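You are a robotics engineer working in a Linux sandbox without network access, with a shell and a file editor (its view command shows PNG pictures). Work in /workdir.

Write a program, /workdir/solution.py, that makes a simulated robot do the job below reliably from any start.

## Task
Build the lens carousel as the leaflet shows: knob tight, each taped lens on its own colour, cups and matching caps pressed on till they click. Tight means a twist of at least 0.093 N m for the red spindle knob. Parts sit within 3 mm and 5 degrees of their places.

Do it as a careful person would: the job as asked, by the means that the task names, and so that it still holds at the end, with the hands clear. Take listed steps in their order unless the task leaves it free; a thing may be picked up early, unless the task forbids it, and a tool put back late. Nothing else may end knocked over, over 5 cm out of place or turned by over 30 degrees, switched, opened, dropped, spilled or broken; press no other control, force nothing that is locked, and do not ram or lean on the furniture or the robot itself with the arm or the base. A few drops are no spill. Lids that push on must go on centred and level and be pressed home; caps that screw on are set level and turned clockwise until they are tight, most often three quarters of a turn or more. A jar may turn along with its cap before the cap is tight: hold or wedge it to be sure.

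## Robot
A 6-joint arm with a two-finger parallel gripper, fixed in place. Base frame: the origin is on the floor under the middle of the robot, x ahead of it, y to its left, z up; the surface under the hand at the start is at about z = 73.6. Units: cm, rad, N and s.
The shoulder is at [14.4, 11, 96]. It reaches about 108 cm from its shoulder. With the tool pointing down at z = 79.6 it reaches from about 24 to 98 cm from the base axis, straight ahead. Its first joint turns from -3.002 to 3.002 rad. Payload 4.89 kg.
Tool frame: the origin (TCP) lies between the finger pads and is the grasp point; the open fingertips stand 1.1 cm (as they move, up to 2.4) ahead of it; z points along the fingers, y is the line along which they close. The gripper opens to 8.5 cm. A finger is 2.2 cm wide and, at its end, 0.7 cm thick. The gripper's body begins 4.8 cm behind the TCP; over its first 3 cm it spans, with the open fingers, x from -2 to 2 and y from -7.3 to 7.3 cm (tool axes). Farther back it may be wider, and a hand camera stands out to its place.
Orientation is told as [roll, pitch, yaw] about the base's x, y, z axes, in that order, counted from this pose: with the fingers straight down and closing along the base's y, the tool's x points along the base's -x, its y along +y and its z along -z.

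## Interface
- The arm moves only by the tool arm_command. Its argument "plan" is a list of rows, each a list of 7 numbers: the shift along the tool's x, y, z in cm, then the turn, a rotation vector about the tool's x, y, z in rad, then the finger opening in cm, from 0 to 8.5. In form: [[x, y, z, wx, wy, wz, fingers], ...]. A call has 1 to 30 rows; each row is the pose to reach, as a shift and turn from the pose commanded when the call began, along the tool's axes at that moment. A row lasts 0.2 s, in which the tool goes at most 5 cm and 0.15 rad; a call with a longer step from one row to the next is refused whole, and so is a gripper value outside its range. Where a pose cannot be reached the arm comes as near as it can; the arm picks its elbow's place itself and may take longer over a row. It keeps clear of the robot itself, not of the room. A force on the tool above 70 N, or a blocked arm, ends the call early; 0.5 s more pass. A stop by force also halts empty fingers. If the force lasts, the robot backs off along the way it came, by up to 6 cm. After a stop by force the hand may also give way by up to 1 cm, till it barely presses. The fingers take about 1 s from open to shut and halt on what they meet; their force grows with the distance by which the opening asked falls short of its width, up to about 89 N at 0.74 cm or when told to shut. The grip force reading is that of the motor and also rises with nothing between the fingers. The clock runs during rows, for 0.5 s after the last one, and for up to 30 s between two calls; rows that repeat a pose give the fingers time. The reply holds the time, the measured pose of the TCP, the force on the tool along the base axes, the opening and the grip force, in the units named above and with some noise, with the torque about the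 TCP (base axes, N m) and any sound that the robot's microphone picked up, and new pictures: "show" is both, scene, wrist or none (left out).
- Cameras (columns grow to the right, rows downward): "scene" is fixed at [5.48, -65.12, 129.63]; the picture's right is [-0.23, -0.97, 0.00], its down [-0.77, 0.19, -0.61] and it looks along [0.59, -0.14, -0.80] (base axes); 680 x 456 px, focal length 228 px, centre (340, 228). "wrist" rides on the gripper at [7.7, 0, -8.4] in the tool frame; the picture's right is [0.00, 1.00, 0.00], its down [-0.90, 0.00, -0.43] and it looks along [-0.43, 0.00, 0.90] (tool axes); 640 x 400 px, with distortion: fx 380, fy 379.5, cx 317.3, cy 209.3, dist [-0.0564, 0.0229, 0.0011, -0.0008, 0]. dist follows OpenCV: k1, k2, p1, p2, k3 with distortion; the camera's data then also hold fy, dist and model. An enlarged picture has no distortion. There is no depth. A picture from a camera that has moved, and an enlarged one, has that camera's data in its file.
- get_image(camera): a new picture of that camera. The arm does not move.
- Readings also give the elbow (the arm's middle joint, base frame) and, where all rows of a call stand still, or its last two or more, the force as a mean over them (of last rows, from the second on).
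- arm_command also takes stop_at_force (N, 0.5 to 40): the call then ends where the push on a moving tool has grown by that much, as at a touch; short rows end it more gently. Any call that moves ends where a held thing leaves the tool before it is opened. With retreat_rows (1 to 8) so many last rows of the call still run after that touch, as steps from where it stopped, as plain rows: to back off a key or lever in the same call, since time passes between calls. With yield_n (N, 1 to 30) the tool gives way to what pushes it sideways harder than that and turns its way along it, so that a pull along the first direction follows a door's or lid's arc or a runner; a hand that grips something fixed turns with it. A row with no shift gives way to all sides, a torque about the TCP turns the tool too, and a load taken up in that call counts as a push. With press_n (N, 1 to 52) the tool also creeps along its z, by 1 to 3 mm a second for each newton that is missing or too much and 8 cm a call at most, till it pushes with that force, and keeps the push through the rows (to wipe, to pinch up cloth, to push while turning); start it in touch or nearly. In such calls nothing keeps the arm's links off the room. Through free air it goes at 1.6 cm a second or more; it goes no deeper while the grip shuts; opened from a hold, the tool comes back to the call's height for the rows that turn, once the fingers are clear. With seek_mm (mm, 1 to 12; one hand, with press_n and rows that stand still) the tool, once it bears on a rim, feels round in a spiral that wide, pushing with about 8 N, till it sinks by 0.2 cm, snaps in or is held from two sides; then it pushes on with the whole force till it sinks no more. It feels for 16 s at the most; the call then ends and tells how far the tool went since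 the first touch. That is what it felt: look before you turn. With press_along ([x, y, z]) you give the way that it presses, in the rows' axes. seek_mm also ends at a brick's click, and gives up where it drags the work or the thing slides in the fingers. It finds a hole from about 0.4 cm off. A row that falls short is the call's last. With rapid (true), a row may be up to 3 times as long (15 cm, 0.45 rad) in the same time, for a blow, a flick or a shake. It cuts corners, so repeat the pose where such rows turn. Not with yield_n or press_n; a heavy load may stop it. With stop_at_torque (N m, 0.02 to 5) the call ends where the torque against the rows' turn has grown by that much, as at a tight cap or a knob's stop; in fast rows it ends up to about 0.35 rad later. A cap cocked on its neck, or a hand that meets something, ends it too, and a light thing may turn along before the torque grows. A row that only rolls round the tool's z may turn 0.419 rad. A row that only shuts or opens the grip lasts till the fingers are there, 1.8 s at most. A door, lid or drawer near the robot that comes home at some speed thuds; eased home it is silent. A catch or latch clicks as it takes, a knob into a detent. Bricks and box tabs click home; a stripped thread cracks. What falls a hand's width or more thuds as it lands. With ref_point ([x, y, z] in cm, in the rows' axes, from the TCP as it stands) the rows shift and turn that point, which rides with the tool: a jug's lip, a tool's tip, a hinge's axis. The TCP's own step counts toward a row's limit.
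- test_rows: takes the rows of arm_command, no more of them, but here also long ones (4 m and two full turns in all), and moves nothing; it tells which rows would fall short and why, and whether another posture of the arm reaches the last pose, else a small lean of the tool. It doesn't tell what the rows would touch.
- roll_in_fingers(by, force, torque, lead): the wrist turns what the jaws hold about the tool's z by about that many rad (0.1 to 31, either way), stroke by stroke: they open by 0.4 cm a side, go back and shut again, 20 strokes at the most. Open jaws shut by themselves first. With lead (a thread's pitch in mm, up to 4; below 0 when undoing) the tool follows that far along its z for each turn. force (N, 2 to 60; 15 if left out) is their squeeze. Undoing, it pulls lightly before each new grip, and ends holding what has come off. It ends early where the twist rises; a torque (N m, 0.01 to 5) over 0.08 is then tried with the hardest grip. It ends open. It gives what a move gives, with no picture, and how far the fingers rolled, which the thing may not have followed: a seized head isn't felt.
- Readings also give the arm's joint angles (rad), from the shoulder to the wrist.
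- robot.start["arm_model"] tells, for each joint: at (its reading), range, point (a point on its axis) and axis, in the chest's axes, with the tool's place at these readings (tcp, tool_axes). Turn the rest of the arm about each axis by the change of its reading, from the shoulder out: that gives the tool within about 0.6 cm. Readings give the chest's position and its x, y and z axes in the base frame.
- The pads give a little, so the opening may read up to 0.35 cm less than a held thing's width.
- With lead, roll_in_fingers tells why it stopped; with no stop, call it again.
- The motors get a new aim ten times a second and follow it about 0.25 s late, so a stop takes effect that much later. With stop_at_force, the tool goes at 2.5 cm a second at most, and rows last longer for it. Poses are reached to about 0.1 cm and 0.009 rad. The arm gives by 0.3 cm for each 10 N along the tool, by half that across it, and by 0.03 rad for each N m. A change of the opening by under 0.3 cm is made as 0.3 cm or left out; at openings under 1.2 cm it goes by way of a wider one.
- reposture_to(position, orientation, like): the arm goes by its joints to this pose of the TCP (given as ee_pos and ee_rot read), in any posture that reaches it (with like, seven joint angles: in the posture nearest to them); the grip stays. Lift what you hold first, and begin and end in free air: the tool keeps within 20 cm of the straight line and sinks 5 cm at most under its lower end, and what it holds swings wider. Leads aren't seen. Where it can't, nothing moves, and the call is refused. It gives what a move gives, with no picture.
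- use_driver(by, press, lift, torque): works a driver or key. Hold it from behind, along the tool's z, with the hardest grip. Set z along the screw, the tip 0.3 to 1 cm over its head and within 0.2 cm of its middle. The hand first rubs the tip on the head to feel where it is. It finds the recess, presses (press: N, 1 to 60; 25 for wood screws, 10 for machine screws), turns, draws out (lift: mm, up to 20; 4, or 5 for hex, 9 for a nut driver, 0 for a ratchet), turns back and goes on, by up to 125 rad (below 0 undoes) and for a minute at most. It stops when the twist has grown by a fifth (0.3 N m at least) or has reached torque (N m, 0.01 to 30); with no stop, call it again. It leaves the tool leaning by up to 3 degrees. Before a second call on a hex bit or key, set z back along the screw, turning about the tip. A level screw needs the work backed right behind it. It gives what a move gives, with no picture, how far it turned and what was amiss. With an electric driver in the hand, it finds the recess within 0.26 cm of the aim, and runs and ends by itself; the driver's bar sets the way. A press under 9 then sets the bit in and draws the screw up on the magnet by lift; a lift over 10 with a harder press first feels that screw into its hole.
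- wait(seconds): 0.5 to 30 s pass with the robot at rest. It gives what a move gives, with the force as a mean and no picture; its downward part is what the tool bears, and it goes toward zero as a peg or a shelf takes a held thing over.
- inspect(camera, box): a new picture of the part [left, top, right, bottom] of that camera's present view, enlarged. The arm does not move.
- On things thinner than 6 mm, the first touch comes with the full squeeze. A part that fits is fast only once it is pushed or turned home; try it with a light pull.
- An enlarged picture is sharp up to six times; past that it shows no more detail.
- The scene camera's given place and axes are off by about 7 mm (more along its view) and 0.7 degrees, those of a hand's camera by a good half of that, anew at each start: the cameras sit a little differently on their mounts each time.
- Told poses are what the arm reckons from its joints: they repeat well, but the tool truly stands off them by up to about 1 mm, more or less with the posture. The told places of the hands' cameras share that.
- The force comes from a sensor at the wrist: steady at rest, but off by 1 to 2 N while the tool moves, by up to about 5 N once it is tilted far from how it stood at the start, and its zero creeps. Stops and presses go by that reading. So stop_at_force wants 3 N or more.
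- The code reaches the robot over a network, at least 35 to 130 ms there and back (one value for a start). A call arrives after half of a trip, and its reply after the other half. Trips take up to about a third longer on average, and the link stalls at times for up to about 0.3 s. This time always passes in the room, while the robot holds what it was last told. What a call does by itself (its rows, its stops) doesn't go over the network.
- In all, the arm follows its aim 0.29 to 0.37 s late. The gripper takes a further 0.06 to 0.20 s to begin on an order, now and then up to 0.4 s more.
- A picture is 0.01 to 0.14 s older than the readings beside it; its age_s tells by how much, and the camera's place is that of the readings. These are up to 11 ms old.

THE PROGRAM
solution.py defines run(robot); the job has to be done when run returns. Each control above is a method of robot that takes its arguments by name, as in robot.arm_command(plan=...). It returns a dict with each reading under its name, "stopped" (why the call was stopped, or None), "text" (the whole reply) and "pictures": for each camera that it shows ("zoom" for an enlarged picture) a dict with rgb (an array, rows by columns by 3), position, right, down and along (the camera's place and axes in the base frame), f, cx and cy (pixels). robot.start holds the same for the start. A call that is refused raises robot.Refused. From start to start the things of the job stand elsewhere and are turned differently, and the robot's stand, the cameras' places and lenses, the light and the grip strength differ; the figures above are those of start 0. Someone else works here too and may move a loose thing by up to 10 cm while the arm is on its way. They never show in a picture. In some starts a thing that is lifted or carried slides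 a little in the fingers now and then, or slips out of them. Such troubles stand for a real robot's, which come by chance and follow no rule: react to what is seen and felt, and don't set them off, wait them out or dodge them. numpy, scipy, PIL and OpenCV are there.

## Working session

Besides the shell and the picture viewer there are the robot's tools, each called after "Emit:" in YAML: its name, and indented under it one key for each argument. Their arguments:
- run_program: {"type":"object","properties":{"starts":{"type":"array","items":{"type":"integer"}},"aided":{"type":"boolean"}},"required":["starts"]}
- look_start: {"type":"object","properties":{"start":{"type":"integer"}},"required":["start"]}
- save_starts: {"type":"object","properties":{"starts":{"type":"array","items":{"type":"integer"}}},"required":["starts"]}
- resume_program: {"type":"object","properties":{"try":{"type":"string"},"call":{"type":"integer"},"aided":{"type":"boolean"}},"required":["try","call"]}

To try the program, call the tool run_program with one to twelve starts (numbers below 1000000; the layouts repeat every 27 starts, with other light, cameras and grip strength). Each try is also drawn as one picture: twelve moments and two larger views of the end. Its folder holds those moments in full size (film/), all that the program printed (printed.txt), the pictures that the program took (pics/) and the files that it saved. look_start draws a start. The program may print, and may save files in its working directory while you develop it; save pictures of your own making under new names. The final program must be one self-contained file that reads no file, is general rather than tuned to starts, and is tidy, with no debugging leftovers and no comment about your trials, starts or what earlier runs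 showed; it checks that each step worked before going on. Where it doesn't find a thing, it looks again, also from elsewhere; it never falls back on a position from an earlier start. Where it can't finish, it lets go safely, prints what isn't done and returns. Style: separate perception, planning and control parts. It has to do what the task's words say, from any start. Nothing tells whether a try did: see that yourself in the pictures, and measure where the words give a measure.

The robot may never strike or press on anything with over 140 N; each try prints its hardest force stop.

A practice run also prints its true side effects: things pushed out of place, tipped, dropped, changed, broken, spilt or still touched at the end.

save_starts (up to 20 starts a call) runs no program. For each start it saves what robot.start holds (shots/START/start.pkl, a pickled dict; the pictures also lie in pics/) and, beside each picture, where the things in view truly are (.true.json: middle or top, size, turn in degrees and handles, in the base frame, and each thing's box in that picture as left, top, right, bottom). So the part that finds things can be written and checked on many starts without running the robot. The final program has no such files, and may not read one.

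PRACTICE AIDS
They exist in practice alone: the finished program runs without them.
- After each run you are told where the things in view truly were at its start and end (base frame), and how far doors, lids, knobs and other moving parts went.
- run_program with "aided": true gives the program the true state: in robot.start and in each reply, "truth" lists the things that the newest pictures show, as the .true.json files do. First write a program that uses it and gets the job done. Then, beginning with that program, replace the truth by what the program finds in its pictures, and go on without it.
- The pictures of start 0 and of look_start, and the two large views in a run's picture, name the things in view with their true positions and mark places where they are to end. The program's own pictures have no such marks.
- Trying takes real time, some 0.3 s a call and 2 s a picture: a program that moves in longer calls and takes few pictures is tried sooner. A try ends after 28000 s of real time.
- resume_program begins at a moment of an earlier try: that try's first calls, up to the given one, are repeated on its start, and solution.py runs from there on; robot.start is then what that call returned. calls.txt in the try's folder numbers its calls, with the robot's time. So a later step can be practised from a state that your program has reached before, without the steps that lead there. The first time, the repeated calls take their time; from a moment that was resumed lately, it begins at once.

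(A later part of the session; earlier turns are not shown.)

Emit:
run_program:
  starts: [66,73,74,75,76,78,79,80,82,83,86,93]

```text
start 66: the program ran to its end; ended at 1502 s after 883 calls; force stops 0; side effects: none; picture: runs/047_start66/film.png
truly, at the start (base frame, cm): iron carousel foot middle [64.7, -57.8, 79.0], turned -145.0 degrees; nylon glide ring middle [72.7, -19.5, 75.4], turned -67.0 degrees; pegged wooden platter middle [79.0, -38.5, 76.7], turned 153.0 degrees; brass collar middle [63.2, -28.1, 75.2], turned -155.0 degrees; blue-taped lens middle [50.2, -68.3, 77.7], turned -85.0 degrees; green-taped lens middle [31.6, -60.8, 78.1], turned -139.0 degrees; yellow-taped lens middle [43.2, -58.4, 77.2], turned -115.0 degrees; white-taped lens middle [38.8, -80.3, 78.5], turned 117.0 degrees; red spindle knob middle [61.7, -17.0, 75.8], turned 68.0 degrees; grey lens cup middle [55.7, -24.1, 75.9], turned 63.0 degrees; blue-dotted cap middle [31.6, -75.1, 75.4], turned 108.0 degrees; grey lens cup middle [49.0, -41.6, 75.9], turned -146.0 degrees; green-dotted cap middle [21.1, -67.9, 75.4], turned 72.0 degrees; grey lens cup middle [38.6, -48.3, 75.9], turned 48.0 degrees; yellow-dotted cap middle [58.4, -46.2, 75.4], turned 137.0 degrees; grey lens cup middle [25.0, -54.2, 75.9], turned -155.0 degrees
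truly, at the end (base frame, cm): pegged wooden platter middle [64.7, -57.8, 79.5], turned 140.0 degrees; blue-taped lens middle [71.4, -57.3, 82.7], turned -19.0 degrees; green-taped lens middle [64.1, -51.2, 83.1], turned -114.0 degrees; yellow-taped lens middle [58.0, -58.4, 82.2], turned -88.0 degrees; white-taped lens middle [65.2, -64.5, 83.5], turned 137.0 degrees; red spindle knob middle [64.7, -57.8, 83.3], turned 41.0 degrees; grey lens cup middle [64.2, -51.3, 79.9], turned 57.0 degrees; blue-dotted cap middle [71.4, -57.3, 85.4], turned -176.0 degrees; grey lens cup middle [65.2, -64.4, 79.9], turned -149.0 degrees; green-dotted cap middle [64.1, -51.2, 86.2], turned 107.0 degrees; grey lens cup middle [58.1, -58.4, 79.9], turned 73.0 degrees; yellow-dotted cap middle [58.0, -58.4, 84.3], turned 127.0 degrees; grey lens cup middle [71.3, -57.3, 79.9], turned -116.0 degrees; white-dotted cap middle [65.2, -64.5, 86.9], turned -111.0 degrees
Trying again: the blue-dotted cap slipped out of the fingers.
The carousel is built.

start 73: the program ran to its end; ended at 1442 s after 782 calls; force stops 0; side effects: none; picture: runs/047_start73/film.png
truly, at the start (base frame, cm): iron carousel foot middle [67.1, -44.1, 77.7], turned 161.0 degrees; nylon glide ring middle [68.7, -0.3, 74.1], turned 103.0 degrees; pegged wooden platter middle [75.7, -20.9, 75.4], turned 39.0 degrees; brass collar middle [61.5, -7.1, 73.9], turned -120.0 degrees; blue-taped lens middle [48.2, -71.9, 76.4], turned 118.0 degrees; green-taped lens middle [44.2, -40.7, 76.8], turned 143.0 degrees; yellow-taped lens middle [59.5, -57.5, 75.9], turned -84.0 degrees; white-taped lens middle [21.5, -68.1, 77.2], turned 9.0 degrees; red spindle knob middle [58.8, -32.9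, 74.5], turned 25.0 degrees; grey lens cup middle [52.4, -26.5, 74.6], turned 71.0 degrees; blue-dotted cap middle [35.3, -79.4, 74.1], turned -174.0 degrees; grey lens cup middle [41.6, -31.2, 74.6], turned -101.0 degrees; green-dotted cap middle [29.0, -58.9, 74.1], turned 68.0 degrees; grey lens cup middle [34.5, -44.3, 74.6], turned -3.0 degrees; yellow-dotted cap middle [39.4, -60.8, 74.1], turned 46.0 degrees; grey lens cup middle [46.9, -56.5, 74.6], turned -13.0 degrees
truly, at the end (base frame, cm): pegged wooden platter middle [67.1, -43.9, 78.2], turned 2.0 degrees; brass collar middle [67.1, -43.9, 80.5], turned -158.0 degrees; blue-taped lens middle [62.6, -48.8, 81.4], turned 55.0 degrees; green-taped lens middle [72.0, -48.4, 81.8], turned 162.0 degrees; yellow-taped lens middle [71.6, -39.1, 80.9], turned -14.0 degrees; white-taped lens middle [62.3, -39.4, 82.2], turned 50.0 degrees; red spindle knob middle [67.1, -43.9, 82.0], turned 2.0 degrees; grey lens cup middle [62.3, -39.4, 78.6], turned 73.0 degrees; blue-dotted cap middle [62.6, -48.8, 84.1], turned -129.0 degrees; grey lens cup middle [72.0, -48.4, 78.6], turned -87.0 degrees; green-dotted cap middle [72.0, -48.4, 84.9], turned 101.0 degrees; grey lens cup middle [62.6, -48.7, 78.6], turned 12.0 degrees; yellow-dotted cap middle [71.6, -39.1, 83.0], turned 113.0 degrees; grey lens cup middle [71.6, -39.0, 78.6], turned -28.0 degrees; white-dotted cap middle [62.3, -39.4, 85.6], turned 44.0 degrees
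The carousel is built.

start 74: the program ran to its end; ended at 1512 s after 811 calls; force stops 0; side effects: none; picture: runs/047_start74/film.png
truly, at the start (base frame, cm): iron carousel foot middle [52.1, -54.4, 78.8], turned -140.0 degrees; nylon glide ring middle [60.0, -20.4, 75.2], turned -67.0 degrees; pegged wooden platter middle [69.6, -37.7, 76.5], turned 0.0 degrees; brass collar middle [52.0, -26.1, 75.0], turned 166.0 degrees; blue-taped lens middle [33.0, -43.2, 77.5], turned 94.0 degrees; green-taped lens middle [10.9, -51.6, 77.9], turned 88.0 degrees; yellow-taped lens middle [39.3, -71.2, 77.0], turned 6.0 degrees; white-taped lens middle [34.0, -53.2, 78.3], turned 6.0 degrees; red spindle knob middle [49.3, -18.8, 75.6], turned 52.0 degrees; grey lens cup middle [44.5, -30.1, 75.7], turned 5.0 degrees; blue-dotted cap middle [15.7, -64.0, 75.2], turned 61.0 degrees; grey lens cup middle [36.9, -34.3, 75.7], turned 119.0 degrees; green-dotted cap middle [11.9, -84.5, 75.2], turned 18.0 degrees; grey lens cup middle [47.6, -40.5, 75.7], turned 109.0 degrees; yellow-dotted cap middle [-0.5, -59.3, 75.2], turned 82.0 degrees; grey lens cup middle [22.1, -44.2, 75.7], turned -113.0 degrees
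truly, at the end (base frame, cm): pegged wooden platter middle [51.9, -54.2, 79.3], turned -35.0 degrees; brass collar middle [51.9, -54.2, 81.6], turned 109.0 degrees; blue-taped lens middle [45.4, -55.4, 82.6], turned 178.0 degrees; green-taped lens middle [53.2, -60.7, 83.0], turned 128.0 degrees; yellow-taped lens middle [58.5, -53.0, 82.0], turned 42.0 degrees; white-taped lens middle [50.8, -47.6, 83.3], turned 22.0 degrees; red spindle knob middle [51.9, -54.2, 83.1], turned 17.0 degrees; grey lens cup middle [53.1, -60.7, 79.7], turned -2.0 degrees; blue-dotted cap middle [45.4, -55.4, 85.3], turned 87.0 degrees; grey lens cup middle [58.4, -53.0, 79.7], turned 158.0 degrees; green-dotted cap middle [53.2, -60.7, 86.1], turned 52.0 degrees; grey lens cup middle [50.7, -47.7, 79.7], turned 104.0 degrees; yellow-dotted cap middle [58.5, -53.0, 84.2], turned 178.0 degrees; grey lens cup middle [45.4, -55.4, 79.7], turned -56.0 degrees; white-dotted cap middle [50.8, -47.6, 86.8], turned -126.0 degrees
Trying again: the collar is not where it was.
The carousel is built.

start 75: the program ran to its end; ended at 1429 s after 822 calls; force stops 0; side effects: none; picture: runs/047_start75/film.png
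truly, at the start (base frame, cm): iron carousel foot middle [70.3, -42.3, 77.3], turned 128.0 degrees; nylon glide ring middle [80.5, -6.1, 73.7], turned 105.0 degrees; pegged wooden platter middle [93.9, -23.0, 75.0], turned 129.0 degrees; brass collar middle [90.9, -1.7, 73.5], turned 134.0 degrees; blue-taped lens middle [89.0, -51.7, 76.0], turned -84.0 degrees; green-taped lens middle [54.5, -59.3, 76.4], turned 29.0 degrees; yellow-taped lens middle [47.4, -51.3, 75.5], turned 100.0 degrees; white-taped lens middle [56.3, -80.8, 76.8], turned -156.0 degrees; red spindle knob middle [76.1, -19.0, 74.1], turned -145.0 degrees; grey lens cup middle [67.8, -22.2, 74.2], turned 90.0 degrees; blue-dotted cap middle [67.3, -77.5, 73.7], turned -4.0 degrees; grey lens cup middle [55.7, -28.3, 74.2], turned 140.0 degrees; green-dotted cap middle [40.2, -61.4, 73.7], turned 123.0 degrees; grey lens cup middle [52.9, -40.6, 74.2], turned 56.0 degrees; yellow-dotted cap middle [64.3, -60.1, 73.7], turned 166.0 degrees; grey lens cup middle [46.9, -71.3, 74.2], turned -116.0 degrees
truly, at the end (base frame, cm): pegged wooden platter middle [70.2, -42.2, 77.8], turned 103.0 degrees; blue-taped lens middle [75.9, -45.6, 81.0], turned -32.0 degrees; green-taped lens middle [73.7, -36.6, 81.4], turned 8.0 degrees; yellow-taped lens middle [64.6, -38.7, 80.5], turned 117.0 degrees; white-taped lens middle [66.7, -47.9, 81.8], turned -147.0 degrees; red spindle knob middle [70.3, -42.2, 81.6], turned -169.0 degrees; grey lens cup middle [73.7, -36.5, 78.2], turned 38.0 degrees; blue-dotted cap middle [75.9, -45.6, 83.7], turned 11.0 degrees; grey lens cup middle [64.6, -38.7, 78.2], turned 145.0 degrees; green-dotted cap middle [73.7, -36.6, 84.5], turned 156.0 degrees; grey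 lens cup middle [66.8, -47.8, 78.2], turned 25.0 degrees; yellow-dotted cap middle [64.6, -38.7, 82.6], turned 177.0 degrees; grey lens cup middle [75.8, -45.6, 78.2], turned -90.0 degrees; white-dotted cap middle [66.7, -47.9, 85.2], turned 123.0 degrees
The carousel is built.

start 76: the program ran to its end; ended at 1498 s after 858 calls; force stops 0; side effects: none; picture: runs/047_start76/film.png
truly, at the start (base frame, cm): iron carousel foot middle [75.2, -35.4, 78.8], turned -129.0 degrees; nylon glide ring middle [63.5, -0.8, 75.2], turned -55.0 degrees; pegged wooden platter middle [84.9, -14.4, 76.5], turned 56.0 degrees; brass collar middle [62.8, -16.8, 75.0], turned -40.0 degrees; blue-taped lens middle [51.5, -47.6, 77.5], turned -67.0 degrees; green-taped lens middle [59.7, -67.8, 77.9], turned 164.0 degrees; yellow-taped lens middle [69.5, -53.1, 76.9], turned 165.0 degrees; white-taped lens middle [52.7, -62.0, 78.2], turned 153.0 degrees; red spindle knob middle [63.9, -43.2, 75.6], turned 60.0 degrees; grey lens cup middle [62.7, -29.7, 75.6], turned 82.0 degrees; blue-dotted cap middle [43.6, -72.6, 75.2], turned 6.0 degrees; grey lens cup middle [54.8, -22.2, 75.6], turned -11.0 degrees; green-dotted cap middle [40.7, -51.9, 75.2], turned -107.0 degrees; grey lens cup middle [55.9, -36.5, 75.6], turned 136.0 degrees; yellow-dotted cap middle [34.9, -59.0, 75.2], turned 125.0 degrees; grey lens cup middle [46.0, -35.2, 75.6], turned 51.0 degrees
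truly, at the end (base frame, cm): pegged wooden platter middle [75.2, -35.4, 79.3], turned 37.0 degrees; blue-taped lens middle [74.3, -42.0, 82.5], turned -107.0 degrees; green-taped lens middle [81.8, -36.2, 82.9], turned -170.0 degrees; yellow-taped lens middle [76.1, -28.8, 81.9], turned 119.0 degrees; white-taped lens middle [68.6, -34.5, 83.2], turned 175.0 degrees; red spindle knob middle [75.2, -35.4, 83.1], turned 8.0 degrees; grey lens cup middle [81.8, -36.3, 79.6], turned 82.0 degrees; blue-dotted cap middle [74.3, -42.0, 85.2], turned 37.0 degrees; grey lens cup middle [76.1, -28.9, 79.6], turned -18.0 degrees; green-dotted cap middle [81.8, -36.2, 86.0], turned -75.0 degrees; grey lens cup middle [68.7, -34.5, 79.6], turned 140.0 degrees; yellow-dotted cap middle [76.1, -28.8, 84.1], turned 148.0 degrees; grey lens cup middle [74.3, -41.9, 79.6], turned 48.0 degrees; white-dotted cap middle [68.6, -34.5, 86.7], turned 89.0 degrees
Trying again: the glide ring slipped out of the fingers.
Trying again: the glide ring is not where it was.
The carousel is built.

start 78: the program ran to its end; ended at 1381 s after 755 calls; force stops 0; side effects: none; picture: runs/047_start78/film.png
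truly, at the start (base frame, cm): iron carousel foot middle [57.8, -56.2, 77.3], turned -140.0 degrees; nylon glide ring middle [69.9, -27.6, 73.7], turned 62.0 degrees; pegged wooden platter middle [80.4, -46.4, 75.0], turned -165.0 degrees; brass collar middle [58.9, -23.8, 73.5], turned -127.0 degrees; blue-taped lens middle [23.2, -48.6, 76.0], turned -58.0 degrees; green-taped lens middle [32.0, -78.1, 76.4], turned 98.0 degrees; yellow-taped lens middle [43.6, -64.4, 75.4], turned -17.0 degrees; white-taped lens middle [26.1, -66.5, 76.7], turned -35.0 degrees; red spindle knob middle [54.9, -28.6, 74.1], turned 135.0 degrees; grey lens cup middle [45.4, -39.6, 74.1], turned -65.0 degrees; blue-dotted cap middle [8.8, -65.3, 73.6], turned 170.0 degrees; grey lens cup middle [58.9, -39.0, 74.1], turned 113.0 degrees; green-dotted cap middle [15.2, -58.8, 73.6], turned 132.0 degrees; grey lens cup middle [30.0, -43.9, 74.1], turned 148.0 degrees; yellow-dotted cap middle [13.1, -73.1, 73.6], turned -160.0 degrees; grey lens cup middle [37.5, -53.8, 74.1], turned 167.0 degrees
truly, at the end (base frame, cm): pegged wooden platter middle [57.8, -56.3, 77.8], turned 169.0 degrees; blue-taped lens middle [63.3, -52.6, 81.0], turned 59.0 degrees; green-taped lens middle [54.1, -50.7, 81.4], turned 123.0 degrees; yellow-taped lens middle [52.3, -59.9, 80.4], turned 71.0 degrees; white-taped lens middle [61.4, -61.8, 81.7], turned -9.0 degrees; red spindle knob middle [57.8, -56.2, 81.6], turned 113.0 degrees; grey lens cup middle [54.1, -50.8, 78.1], turned -58.0 degrees; blue-dotted cap middle [63.3, -52.6, 83.7], turned -144.0 degrees; grey lens cup middle [61.4, -61.8, 78.1], turned 101.0 degrees; green-dotted cap middle [54.1, -50.7, 84.5], turned 165.0 degrees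; grey lens cup middle [63.3, -52.6, 78.1], turned -109.0 degrees; yellow-dotted cap middle [52.3, -59.9, 82.6], turned -129.0 degrees; grey lens cup middle [52.3, -59.9, 78.1], turned 128.0 degrees; white-dotted cap middle [61.4, -61.8, 85.2], turned -6.0 degrees
The carousel is built.

start 79: the program ran to its end; ended at 1330 s after 732 calls; force stops 0; side effects: none; picture: runs/047_start79/film.png
truly, at the start (base frame, cm): iron carousel foot middle [67.2, -47.8, 78.4], turned 141.0 degrees; nylon glide ring middle [71.7, -17.3, 74.8], turned 24.0 degrees; pegged wooden platter middle [91.3, -41.9, 76.1], turned -134.0 degrees; brass collar middle [43.6, -36.3, 74.6], turned -36.0 degrees; blue-taped lens middle [57.2, -61.8, 77.1], turned -153.0 degrees; green-taped lens middle [32.8, -83.3, 77.5], turned 64.0 degrees; yellow-taped lens middle [60.2, -71.6, 76.6], turned -165.0 degrees; white-taped lens middle [42.8, -67.8, 77.9], turned -152.0 degrees; red spindle knob middle [82.3, -28.1, 75.2], turned 160.0 degrees; grey lens cup middle [74.5, -31.0, 75.3], turned -40.0 degrees; blue-dotted cap middle [70.0, -69.5, 74.8], turned -84.0 degrees; grey lens cup middle [49.1, -57.1, 75.3], turned 53.0 degrees; green-dotted cap middle [32.7, -65.3, 74.8], turned -109.0 degrees; grey lens cup middle [50.4, -41.1, 75.3], turned 39.0 degrees; yellow-dotted cap middle [28.2, -75.6, 74.8], turned 144.0 degrees; grey lens cup middle [41.3, -47.0, 75.3], turned -65.0 degrees
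truly, at the end (base frame, cm): pegged wooden platter middle [67.1, -47.7, 78.9], turned -149.0 degrees; brass collar middle [67.2, -47.7, 81.2], turned -25.0 degrees; blue-taped lens middle [68.8, -41.3, 82.1], turned 171.0 degrees; green-taped lens middle [60.8, -46.1, 82.5], turned 96.0 degrees; yellow-taped lens middle [65.5, -54.2, 81.6], turned 153.0 degrees; white-taped lens middle [73.6, -49.3, 82.9], turned -126.0 degrees; red spindle knob middle [67.1, -47.7, 82.7], turned 138.0 degrees; grey lens cup middle [65.5, -54.1, 79.3], turned -67.0 degrees; blue-dotted cap middle [68.8, -41.3, 84.8], turned -34.0 degrees; grey lens cup middle [60.8, -46.1, 79.3], turned 66.0 degrees; green-dotted cap middle [60.8, -46.1, 85.6], turned -81.0 degrees; grey lens cup middle [73.5, -49.3, 79.3], turned 45.0 degrees; yellow-dotted cap middle [65.5, -54.2, 83.8], turned 167.0 degrees; grey lens cup middle [68.8, -41.3, 79.3], turned -62.0 degrees; white-dotted cap middle [73.6, -49.3, 86.4], turned -78.0 degrees
The carousel is built.

start 80: the program ran to its end; ended at 1293 s after 702 calls; force stops 0; side effects: none; picture: runs/047_start80/film.png
truly, at the start (base frame, cm): iron carousel foot middle [68.0, -49.3, 78.0], turned 41.0 degrees; nylon glide ring middle [63.1, -30.9, 74.4], turned 29.0 degrees; pegged wooden platter middle [93.9, -41.8, 75.7], turned 32.0 degrees; brass collar middle [71.5, -23.2, 74.2], turned -120.0 degrees; blue-taped lens middle [70.5, -64.8, 76.7], turned 21.0 degrees; green-taped lens middle [32.4, -70.4, 77.1], turned 30.0 degrees; yellow-taped lens middle [58.6, -59.9, 76.2], turned -65.0 degrees; white-taped lens middle [64.8, -72.1, 77.5], turned -54.0 degrees; red spindle knob middle [85.2, -27.0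, 74.8], turned 122.0 degrees; grey lens cup middle [81.9, -59.1, 74.9], turned -135.0 degrees; blue-dotted cap middle [35.1, -79.8, 74.4], turned -30.0 degrees; grey lens cup middle [57.8, -39.7, 74.9], turned -175.0 degrees; green-dotted cap middle [45.4, -70.1, 74.4], turned -9.0 degrees; grey lens cup middle [52.4, -51.9, 74.9], turned 10.0 degrees; yellow-dotted cap middle [40.2, -47.3, 74.4], turned -56.0 degrees; grey lens cup middle [38.1, -59.1, 74.9], turned -162.0 degrees
truly, at the end (base frame, cm): pegged wooden platter middle [68.0, -49.2, 78.5], turned 5.0 degrees; brass collar middle [68.0, -49.2, 80.8], turned -145.0 degrees; blue-taped lens middle [63.8, -54.3, 81.7], turned -50.0 degrees; green-taped lens middle [73.2, -53.4, 82.1], turned 61.0 degrees; yellow-taped lens middle [72.2, -44.0, 81.2], turned 49.0 degrees; white-taped lens middle [62.9, -45.0, 82.5], turned -41.0 degrees; red spindle knob middle [68.0, -49.2, 82.3], turned 95.0 degrees; grey lens cup middle [73.1, -53.4, 78.9], turned -145.0 degrees; blue-dotted cap middle [63.8, -54.3, 84.4], turned -3.0 degrees; grey lens cup middle [62.9, -45.0, 78.9], turned -176.0 degrees; green-dotted cap middle [73.2, -53.4, 85.2], turned 13.0 degrees; grey lens cup middle [72.2, -44.1, 78.9], turned -48.0 degrees; yellow-dotted cap middle [72.2, -44.0, 83.3], turned -36.0 degrees; grey lens cup middle [63.8, -54.3, 78.9], turned 179.0 degrees; white-dotted cap middle [62.9, -45.0, 85.9], turned -121.0 degrees
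The carousel is built.

start 82: the program ran to its end; ended at 1432 s after 789 calls; force stops 0; side effects: none; picture: runs/047_start82/film.png
truly, at the start (base frame, cm): iron carousel foot middle [73.7, -35.9, 77.4], turned -124.0 degrees; nylon glide ring middle [78.7, -9.9, 73.8], turned 68.0 degrees; pegged wooden platter middle [94.9, -21.5, 75.1], turned -163.0 degrees; brass collar middle [68.8, -1.3, 73.6], turned -139.0 degrees; blue-taped lens middle [64.5, -48.6, 76.1], turned -59.0 degrees; green-taped lens middle [34.5, -65.3, 76.5], turned -139.0 degrees; yellow-taped lens middle [86.3, -41.2, 75.6], turned -17.0 degrees; white-taped lens middle [73.4, -52.0, 76.9], turned -120.0 degrees; red spindle knob middle [77.6, 3.5, 74.2], turned 105.0 degrees; grey lens cup middle [65.3, -9.3, 74.3], turned 52.0 degrees; blue-dotted cap middle [60.4, -71.4, 73.8], turned -43.0 degrees; grey lens cup middle [54.8, -29.6, 74.3], turned 157.0 degrees; green-dotted cap middle [34.8, -52.4, 73.8], turned -5.0 degrees; grey lens cup middle [62.4, -21.3, 74.3], turned -125.0 degrees; yellow-dotted cap middle [53.1, -48.4, 73.8], turned 34.0 degrees; grey lens cup middle [46.6, -64.7, 74.3], turned -75.0 degrees
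truly, at the end (base frame, cm): pegged wooden platter middle [73.6, -35.9, 77.9], turned 177.0 degrees; blue-taped lens middle [78.6, -31.5, 81.1], turned 56.0 degrees; green-taped lens middle [69.2, -30.9, 81.5], turned -100.0 degrees; yellow-taped lens middle [68.7, -40.3, 80.6], turned 174.0 degrees; white-taped lens middle [78.1, -40.9, 81.9], turned -114.0 degrees; red spindle knob middle [73.6, -35.9, 81.7], turned 65.0 degrees; grey lens cup middle [69.2, -30.9, 78.3], turned 33.0 degrees; blue-dotted cap middle [78.6, -31.5, 83.8], turned -14.0 degrees; grey lens cup middle [68.7, -40.3, 78.3], turned -154.0 degrees; green-dotted cap middle [69.2, -30.9, 84.6], turned 62.0 degrees; grey lens cup middle [78.0, -40.8, 78.3], turned -136.0 degrees; yellow-dotted cap middle [68.7, -40.3, 82.7], turned 81.0 degrees; grey lens cup middle [78.6, -31.5, 78.3], turned -5.0 degrees; white-dotted cap middle [78.1, -40.9, 85.3], turned 43.0 degrees
Trying again: the green-dotted cap is not where it was.
The carousel is built.

start 83: the program ran to its end; ended at 1422 s after 815 calls; force stops 0; side effects: none; picture: runs/047_start83/film.png
truly, at the start (base frame, cm): iron carousel foot middle [55.1, -36.9, 77.4], turned -122.0 degrees; nylon glide ring middle [58.2, -2.1, 73.8], turned 62.0 degrees; pegged wooden platter middle [79.2, -23.2, 75.1], turned 114.0 degrees; brass collar middle [53.8, -9.2, 73.6], turned 55.0 degrees; blue-taped lens middle [42.3, -58.0, 76.1], turned 153.0 degrees; green-taped lens middle [30.1, -76.0, 76.5], turned 176.0 degrees; yellow-taped lens middle [71.7, -42.7, 75.6], turned -15.0 degrees; white-taped lens middle [63.6, -52.4, 76.9], turned 83.0 degrees; red spindle knob middle [60.5, -17.0, 74.2],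 turned 14.0 degrees; grey lens cup middle [52.1, -15.5, 74.3], turned -123.0 degrees; blue-dotted cap middle [32.6, -64.9, 73.8], turned 119.0 degrees; grey lens cup middle [42.9, -45.1, 74.3], turned -82.0 degrees; green-dotted cap middle [21.1, -59.6, 73.8], turned 130.0 degrees; grey lens cup middle [42.6, -28.2, 74.3], turned 161.0 degrees; yellow-dotted cap middle [49.9, -68.6, 73.8], turned 45.0 degrees; grey lens cup middle [34.2, -52.8, 74.3], turned 95.0 degrees
truly, at the end (base frame, cm): pegged wooden platter middle [55.1, -36.9, 77.9], turned 88.0 degrees; blue-taped lens middle [59.7, -41.7, 81.1], turned 172.0 degrees; green-taped lens middle [59.9, -32.3, 81.5], turned -140.0 degrees; yellow-taped lens middle [50.5, -32.0, 80.6], turned -29.0 degrees; white-taped lens middle [50.2, -41.4, 81.9], turned 81.0 degrees; red spindle knob middle [55.1, -36.9, 81.7], turned -45.0 degrees; grey lens cup middle [59.9, -32.3, 78.3], turned -80.0 degrees; blue-dotted cap middle [59.7, -41.7, 83.8], turned 149.0 degrees; grey lens cup middle [50.3, -41.4, 78.3], turned -62.0 degrees; green-dotted cap middle [59.9, -32.3, 84.6], turned 174.0 degrees; grey lens cup middle [50.5, -32.1, 78.3], turned 162.0 degrees; yellow-dotted cap middle [50.5, -32.0, 82.7], turned 55.0 degrees; grey lens cup middle [59.6, -41.7, 78.3], turned 118.0 degrees; white-dotted cap middle [50.2, -41.4, 85.3], turned -64.0 degrees
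The carousel is built.

start 86: the program ran to its end; ended at 1522 s after 857 calls; force stops 0; side effects: none; picture: runs/047_start86/film.png
truly, at the start (base frame, cm): iron carousel foot middle [61.2, -42.4, 78.8], turned -97.0 degrees; nylon glide ring middle [61.9, -13.9, 75.2], turned -174.0 degrees; pegged wooden platter middle [78.4, -22.0, 76.5], turned 52.0 degrees; brass collar middle [50.5, -33.0, 75.0], turned 13.0 degrees; blue-taped lens middle [45.9, -53.5, 77.5], turned -138.0 degrees; green-taped lens middle [11.5, -54.0, 77.9], turned 124.0 degrees; yellow-taped lens middle [19.2, -62.9, 76.9], turned 87.0 degrees; white-taped lens middle [26.0, -50.6, 78.2], turned -43.0 degrees; red spindle knob middle [50.4, -14.8, 75.6], turned 21.0 degrees; grey lens cup middle [55.1, -20.8, 75.6], turned 109.0 degrees; blue-dotted cap middle [32.3, -63.7, 75.1], turned -106.0 degrees; grey lens cup middle [68.6, -6.0, 75.6], turned -122.0 degrees; green-dotted cap middle [40.6, -28.1, 75.1], turned 121.0 degrees; grey lens cup middle [32.4, -33.0, 75.6], turned -168.0 degrees; yellow-dotted cap middle [20.8, -43.3, 75.1], turned -140.0 degrees; grey lens cup middle [35.3, -43.7, 75.6], turned -122.0 degrees
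truly, at the end (base frame, cm): pegged wooden platter middle [61.3, -42.4, 79.3], turned 24.0 degrees; brass collar middle [61.3, -42.4, 81.6], turned 18.0 degrees; blue-taped lens middle [58.9, -48.6, 82.5], turned 176.0 degrees; green-taped lens middle [67.5, -44.8, 82.9], turned 179.0 degrees; yellow-taped lens middle [63.6, -36.2, 81.9], turned 66.0 degrees; white-taped lens middle [55.0, -40.0, 83.2], turned 49.0 degrees; red spindle knob middle [61.2, -42.5, 83.1], turned 10.0 degrees; grey lens cup middle [55.1, -40.1, 79.6], turned 95.0 degrees; blue-dotted cap middle [58.9, -48.6, 85.2], turned -33.0 degrees; grey lens cup middle [58.9, -48.6, 79.6], turned 179.0 degrees; green-dotted cap middle [67.5, -44.8, 86.0], turned 133.0 degrees; grey lens cup middle [67.4, -44.8, 79.6], turned -149.0 degrees; yellow-dotted cap middle [63.6, -36.2, 84.1], turned -114.0 degrees; grey lens cup middle [63.6, -36.3, 79.6], turned -120.0 degrees; white-dotted cap middle [55.0, -40.0, 86.7], turned -18.0 degrees
Trying again: the white-taped lens slipped out of the fingers.
Trying again: the blue-dotted cap slipped out of the fingers.
The carousel is built.

start 93: the program ran to its end; ended at 1554 s after 879 calls; force stops 0; side effects: none; picture: runs/047_start93/film.png
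truly, at the start (base frame, cm): iron carousel foot middle [64.7, -57.8, 79.0], turned -145.0 degrees; nylon glide ring middle [72.7, -19.5, 75.4], turned -67.0 degrees; pegged wooden platter middle [79.0, -38.5, 76.7], turned 153.0 degrees; brass collar middle [63.3, -28.0, 75.2], turned -155.0 degrees; blue-taped lens middle [50.3, -68.3, 77.7], turned -85.0 degrees; green-taped lens middle [31.6, -60.8, 78.1], turned -139.0 degrees; yellow-taped lens middle [43.2, -58.4, 77.2], turned -115.0 degrees; white-taped lens middle [38.8, -80.3, 78.5], turned 117.0 degrees; red spindle knob middle [61.7, -17.0, 75.8], turned 68.0 degrees; grey lens cup middle [55.7, -24.0, 75.9], turned 63.0 degrees; blue-dotted cap middle [31.6, -75.1, 75.4], turned 108.0 degrees; grey lens cup middle [49.0, -41.6, 75.9], turned -146.0 degrees; green-dotted cap middle [21.1, -67.9, 75.4], turned 72.0 degrees; grey lens cup middle [38.6, -48.3, 75.9], turned 48.0 degrees; yellow-dotted cap middle [58.4, -46.1, 75.4], turned 137.0 degrees; grey lens cup middle [25.0, -54.2, 75.9], turned -155.0 degrees
truly, at the end (base frame, cm): pegged wooden platter middle [64.7, -57.8, 79.5], turned 139.0 degrees; blue-taped lens middle [71.3, -57.2, 82.7], turned 9.0 degrees; green-taped lens middle [64.2, -51.1, 83.1], turned -113.0 degrees; yellow-taped lens middle [58.1, -58.3, 82.2], turned -86.0 degrees; white-taped lens middle [65.3, -64.4, 83.5], turned 138.0 degrees; red spindle knob middle [64.8, -57.8, 83.3], turned 41.0 degrees; grey lens cup middle [64.2, -51.2, 79.9], turned 60.0 degrees; blue-dotted cap middle [71.3, -57.2, 85.4], turned 141.0 degrees; grey lens cup middle [65.2, -64.4, 79.9], turned -149.0 degrees; green-dotted cap middle [64.2, -51.1, 86.2], turned 108.0 degrees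; grey lens cup middle [58.1, -58.3, 79.9], turned 74.0 degrees; yellow-dotted cap middle [58.1, -58.3, 84.3], turned 122.0 degrees; grey lens cup middle [71.3, -57.3, 79.9], turned -114.0 degrees; white-dotted cap middle [65.3, -64.4, 86.9], turned -111.0 degrees
Trying again: the blue-taped lens slipped out of the fingers.
The carousel is built.
```

```bash
cd /workdir && cmp solution.py final_v6.py && echo identical && python3 -m py_compile solution.py && echo compiles && wc -l solution.py && grep -nE "open\(|pickle|truth|imwrite|\.save\(|TODO|debug|start [0-9]+" solution.py | head -20; ls runs | tail -14; grep -n "print(" solution.py
```

```text
identical
compiles
2239 solution.py
046_start72
046_start77
047_start66
047_start73
047_start74
047_start75
047_start76
047_start78
047_start79
047_start80
047_start82
047_start83
047_start86
047_start93
2050:                print(f"Trying again: {setback}.")
2228:                print(f"The hand is not clear yet: {setback}.")
2235:        print("The carousel is built.")
2237:        print(f"Stopped, as {setback}. Not done: {', '.join(shape.name for shape in job.to_do)}.")
```

```bash
cd /workdir && for d in runs/047_*; do echo "== $d"; ls $d | tr '\n' ' '; echo; cat $d/printed.txt | tail -5; done
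```

```text
== runs/047_start66
calls.txt film film.png pics printed.txt solution.py 
Trying again: the blue-dotted cap slipped out of the fingers.
The carousel is built.
== runs/047_start73
calls.txt film film.png pics printed.txt solution.py 
The carousel is built.
== runs/047_start74
calls.txt film film.png pics printed.txt solution.py 
Trying again: the collar is not where it was.
The carousel is built.
== runs/047_start75
calls.txt film film.png pics printed.txt solution.py 
The carousel is built.
== runs/047_start76
calls.txt film film.png pics printed.txt solution.py 
Trying again: the glide ring slipped out of the fingers.
Trying again: the glide ring is not where it was.
The carousel is built.
== runs/047_start78
calls.txt film film.png pics printed.txt solution.py 
The carousel is built.
== runs/047_start79
calls.txt film film.png pics printed.txt solution.py 
The carousel is built.
== runs/047_start80
calls.txt film film.png pics printed.txt solution.py 
The carousel is built.
== runs/047_start82
calls.txt film film.png pics printed.txt solution.py 
Trying again: the green-dotted cap is not where it was.
The carousel is built.
== runs/047_start83
calls.txt film film.png pics printed.txt solution.py 
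The carousel is built.
== runs/047_start86
calls.txt film film.png pics printed.txt solution.py 
Trying again: the white-taped lens slipped out of the fingers.
Trying again: the blue-dotted cap slipped out of the fingers.
The carousel is built.
== runs/047_start93
calls.txt film film.png pics printed.txt solution.py 
Trying again: the blue-taped lens slipped out of the fingers.
The carousel is built.
```

View /workdir/runs/047_start86/film.png

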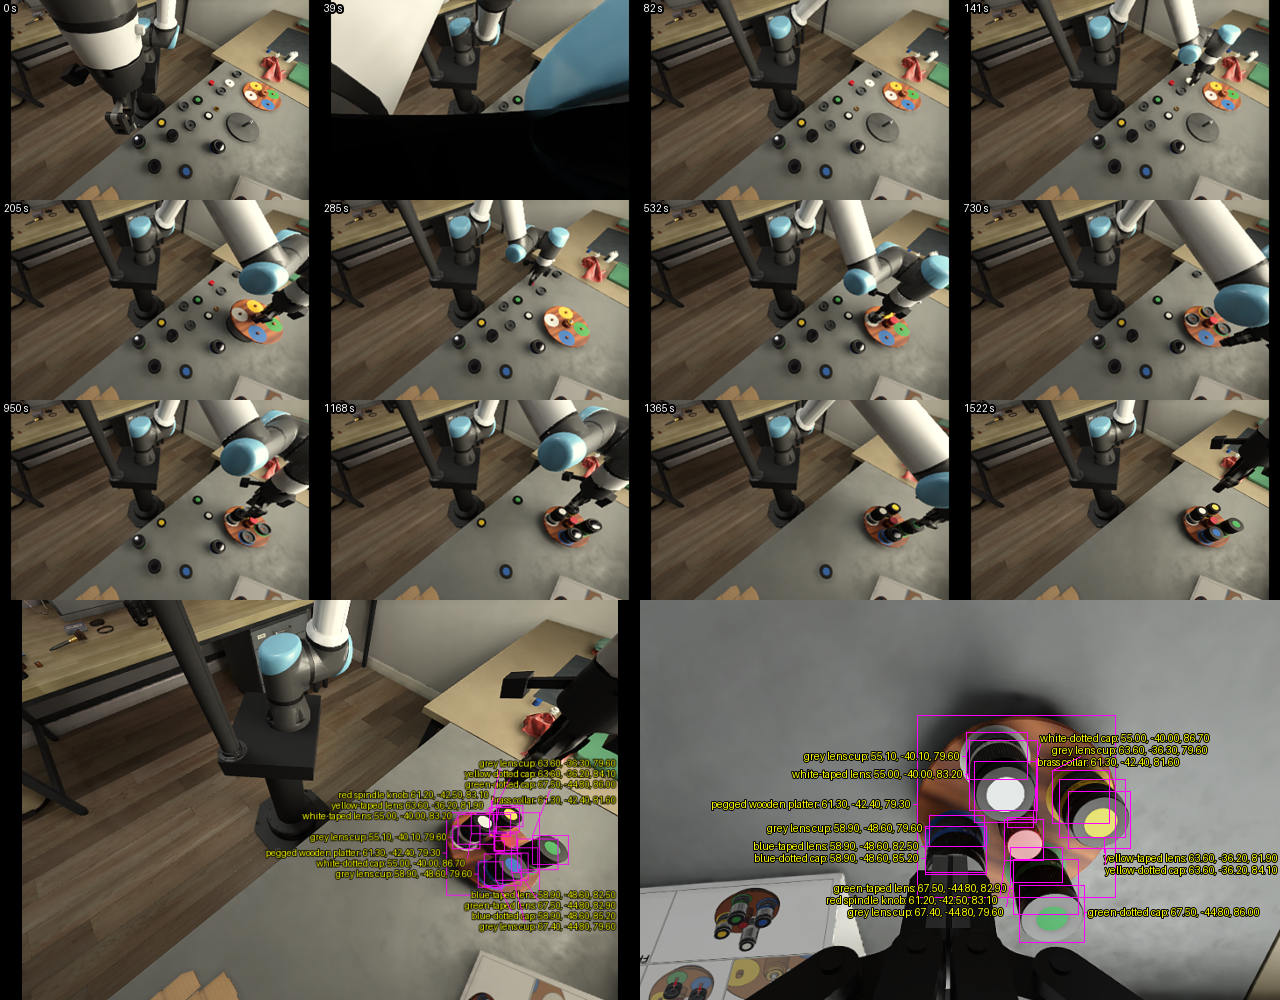

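```bash
cd /workdir && for d in runs/047_*; do cmp -s solution.py $d/solution.py && echo "$d same"; done
```

```text
runs/047_start66 same
runs/047_start73 same
runs/047_start74 same
runs/047_start75 same
runs/047_start76 same
runs/047_start78 same
runs/047_start79 same
runs/047_start80 same
runs/047_start82 same
runs/047_start83 same
runs/047_start86 same
runs/047_start93 same
```

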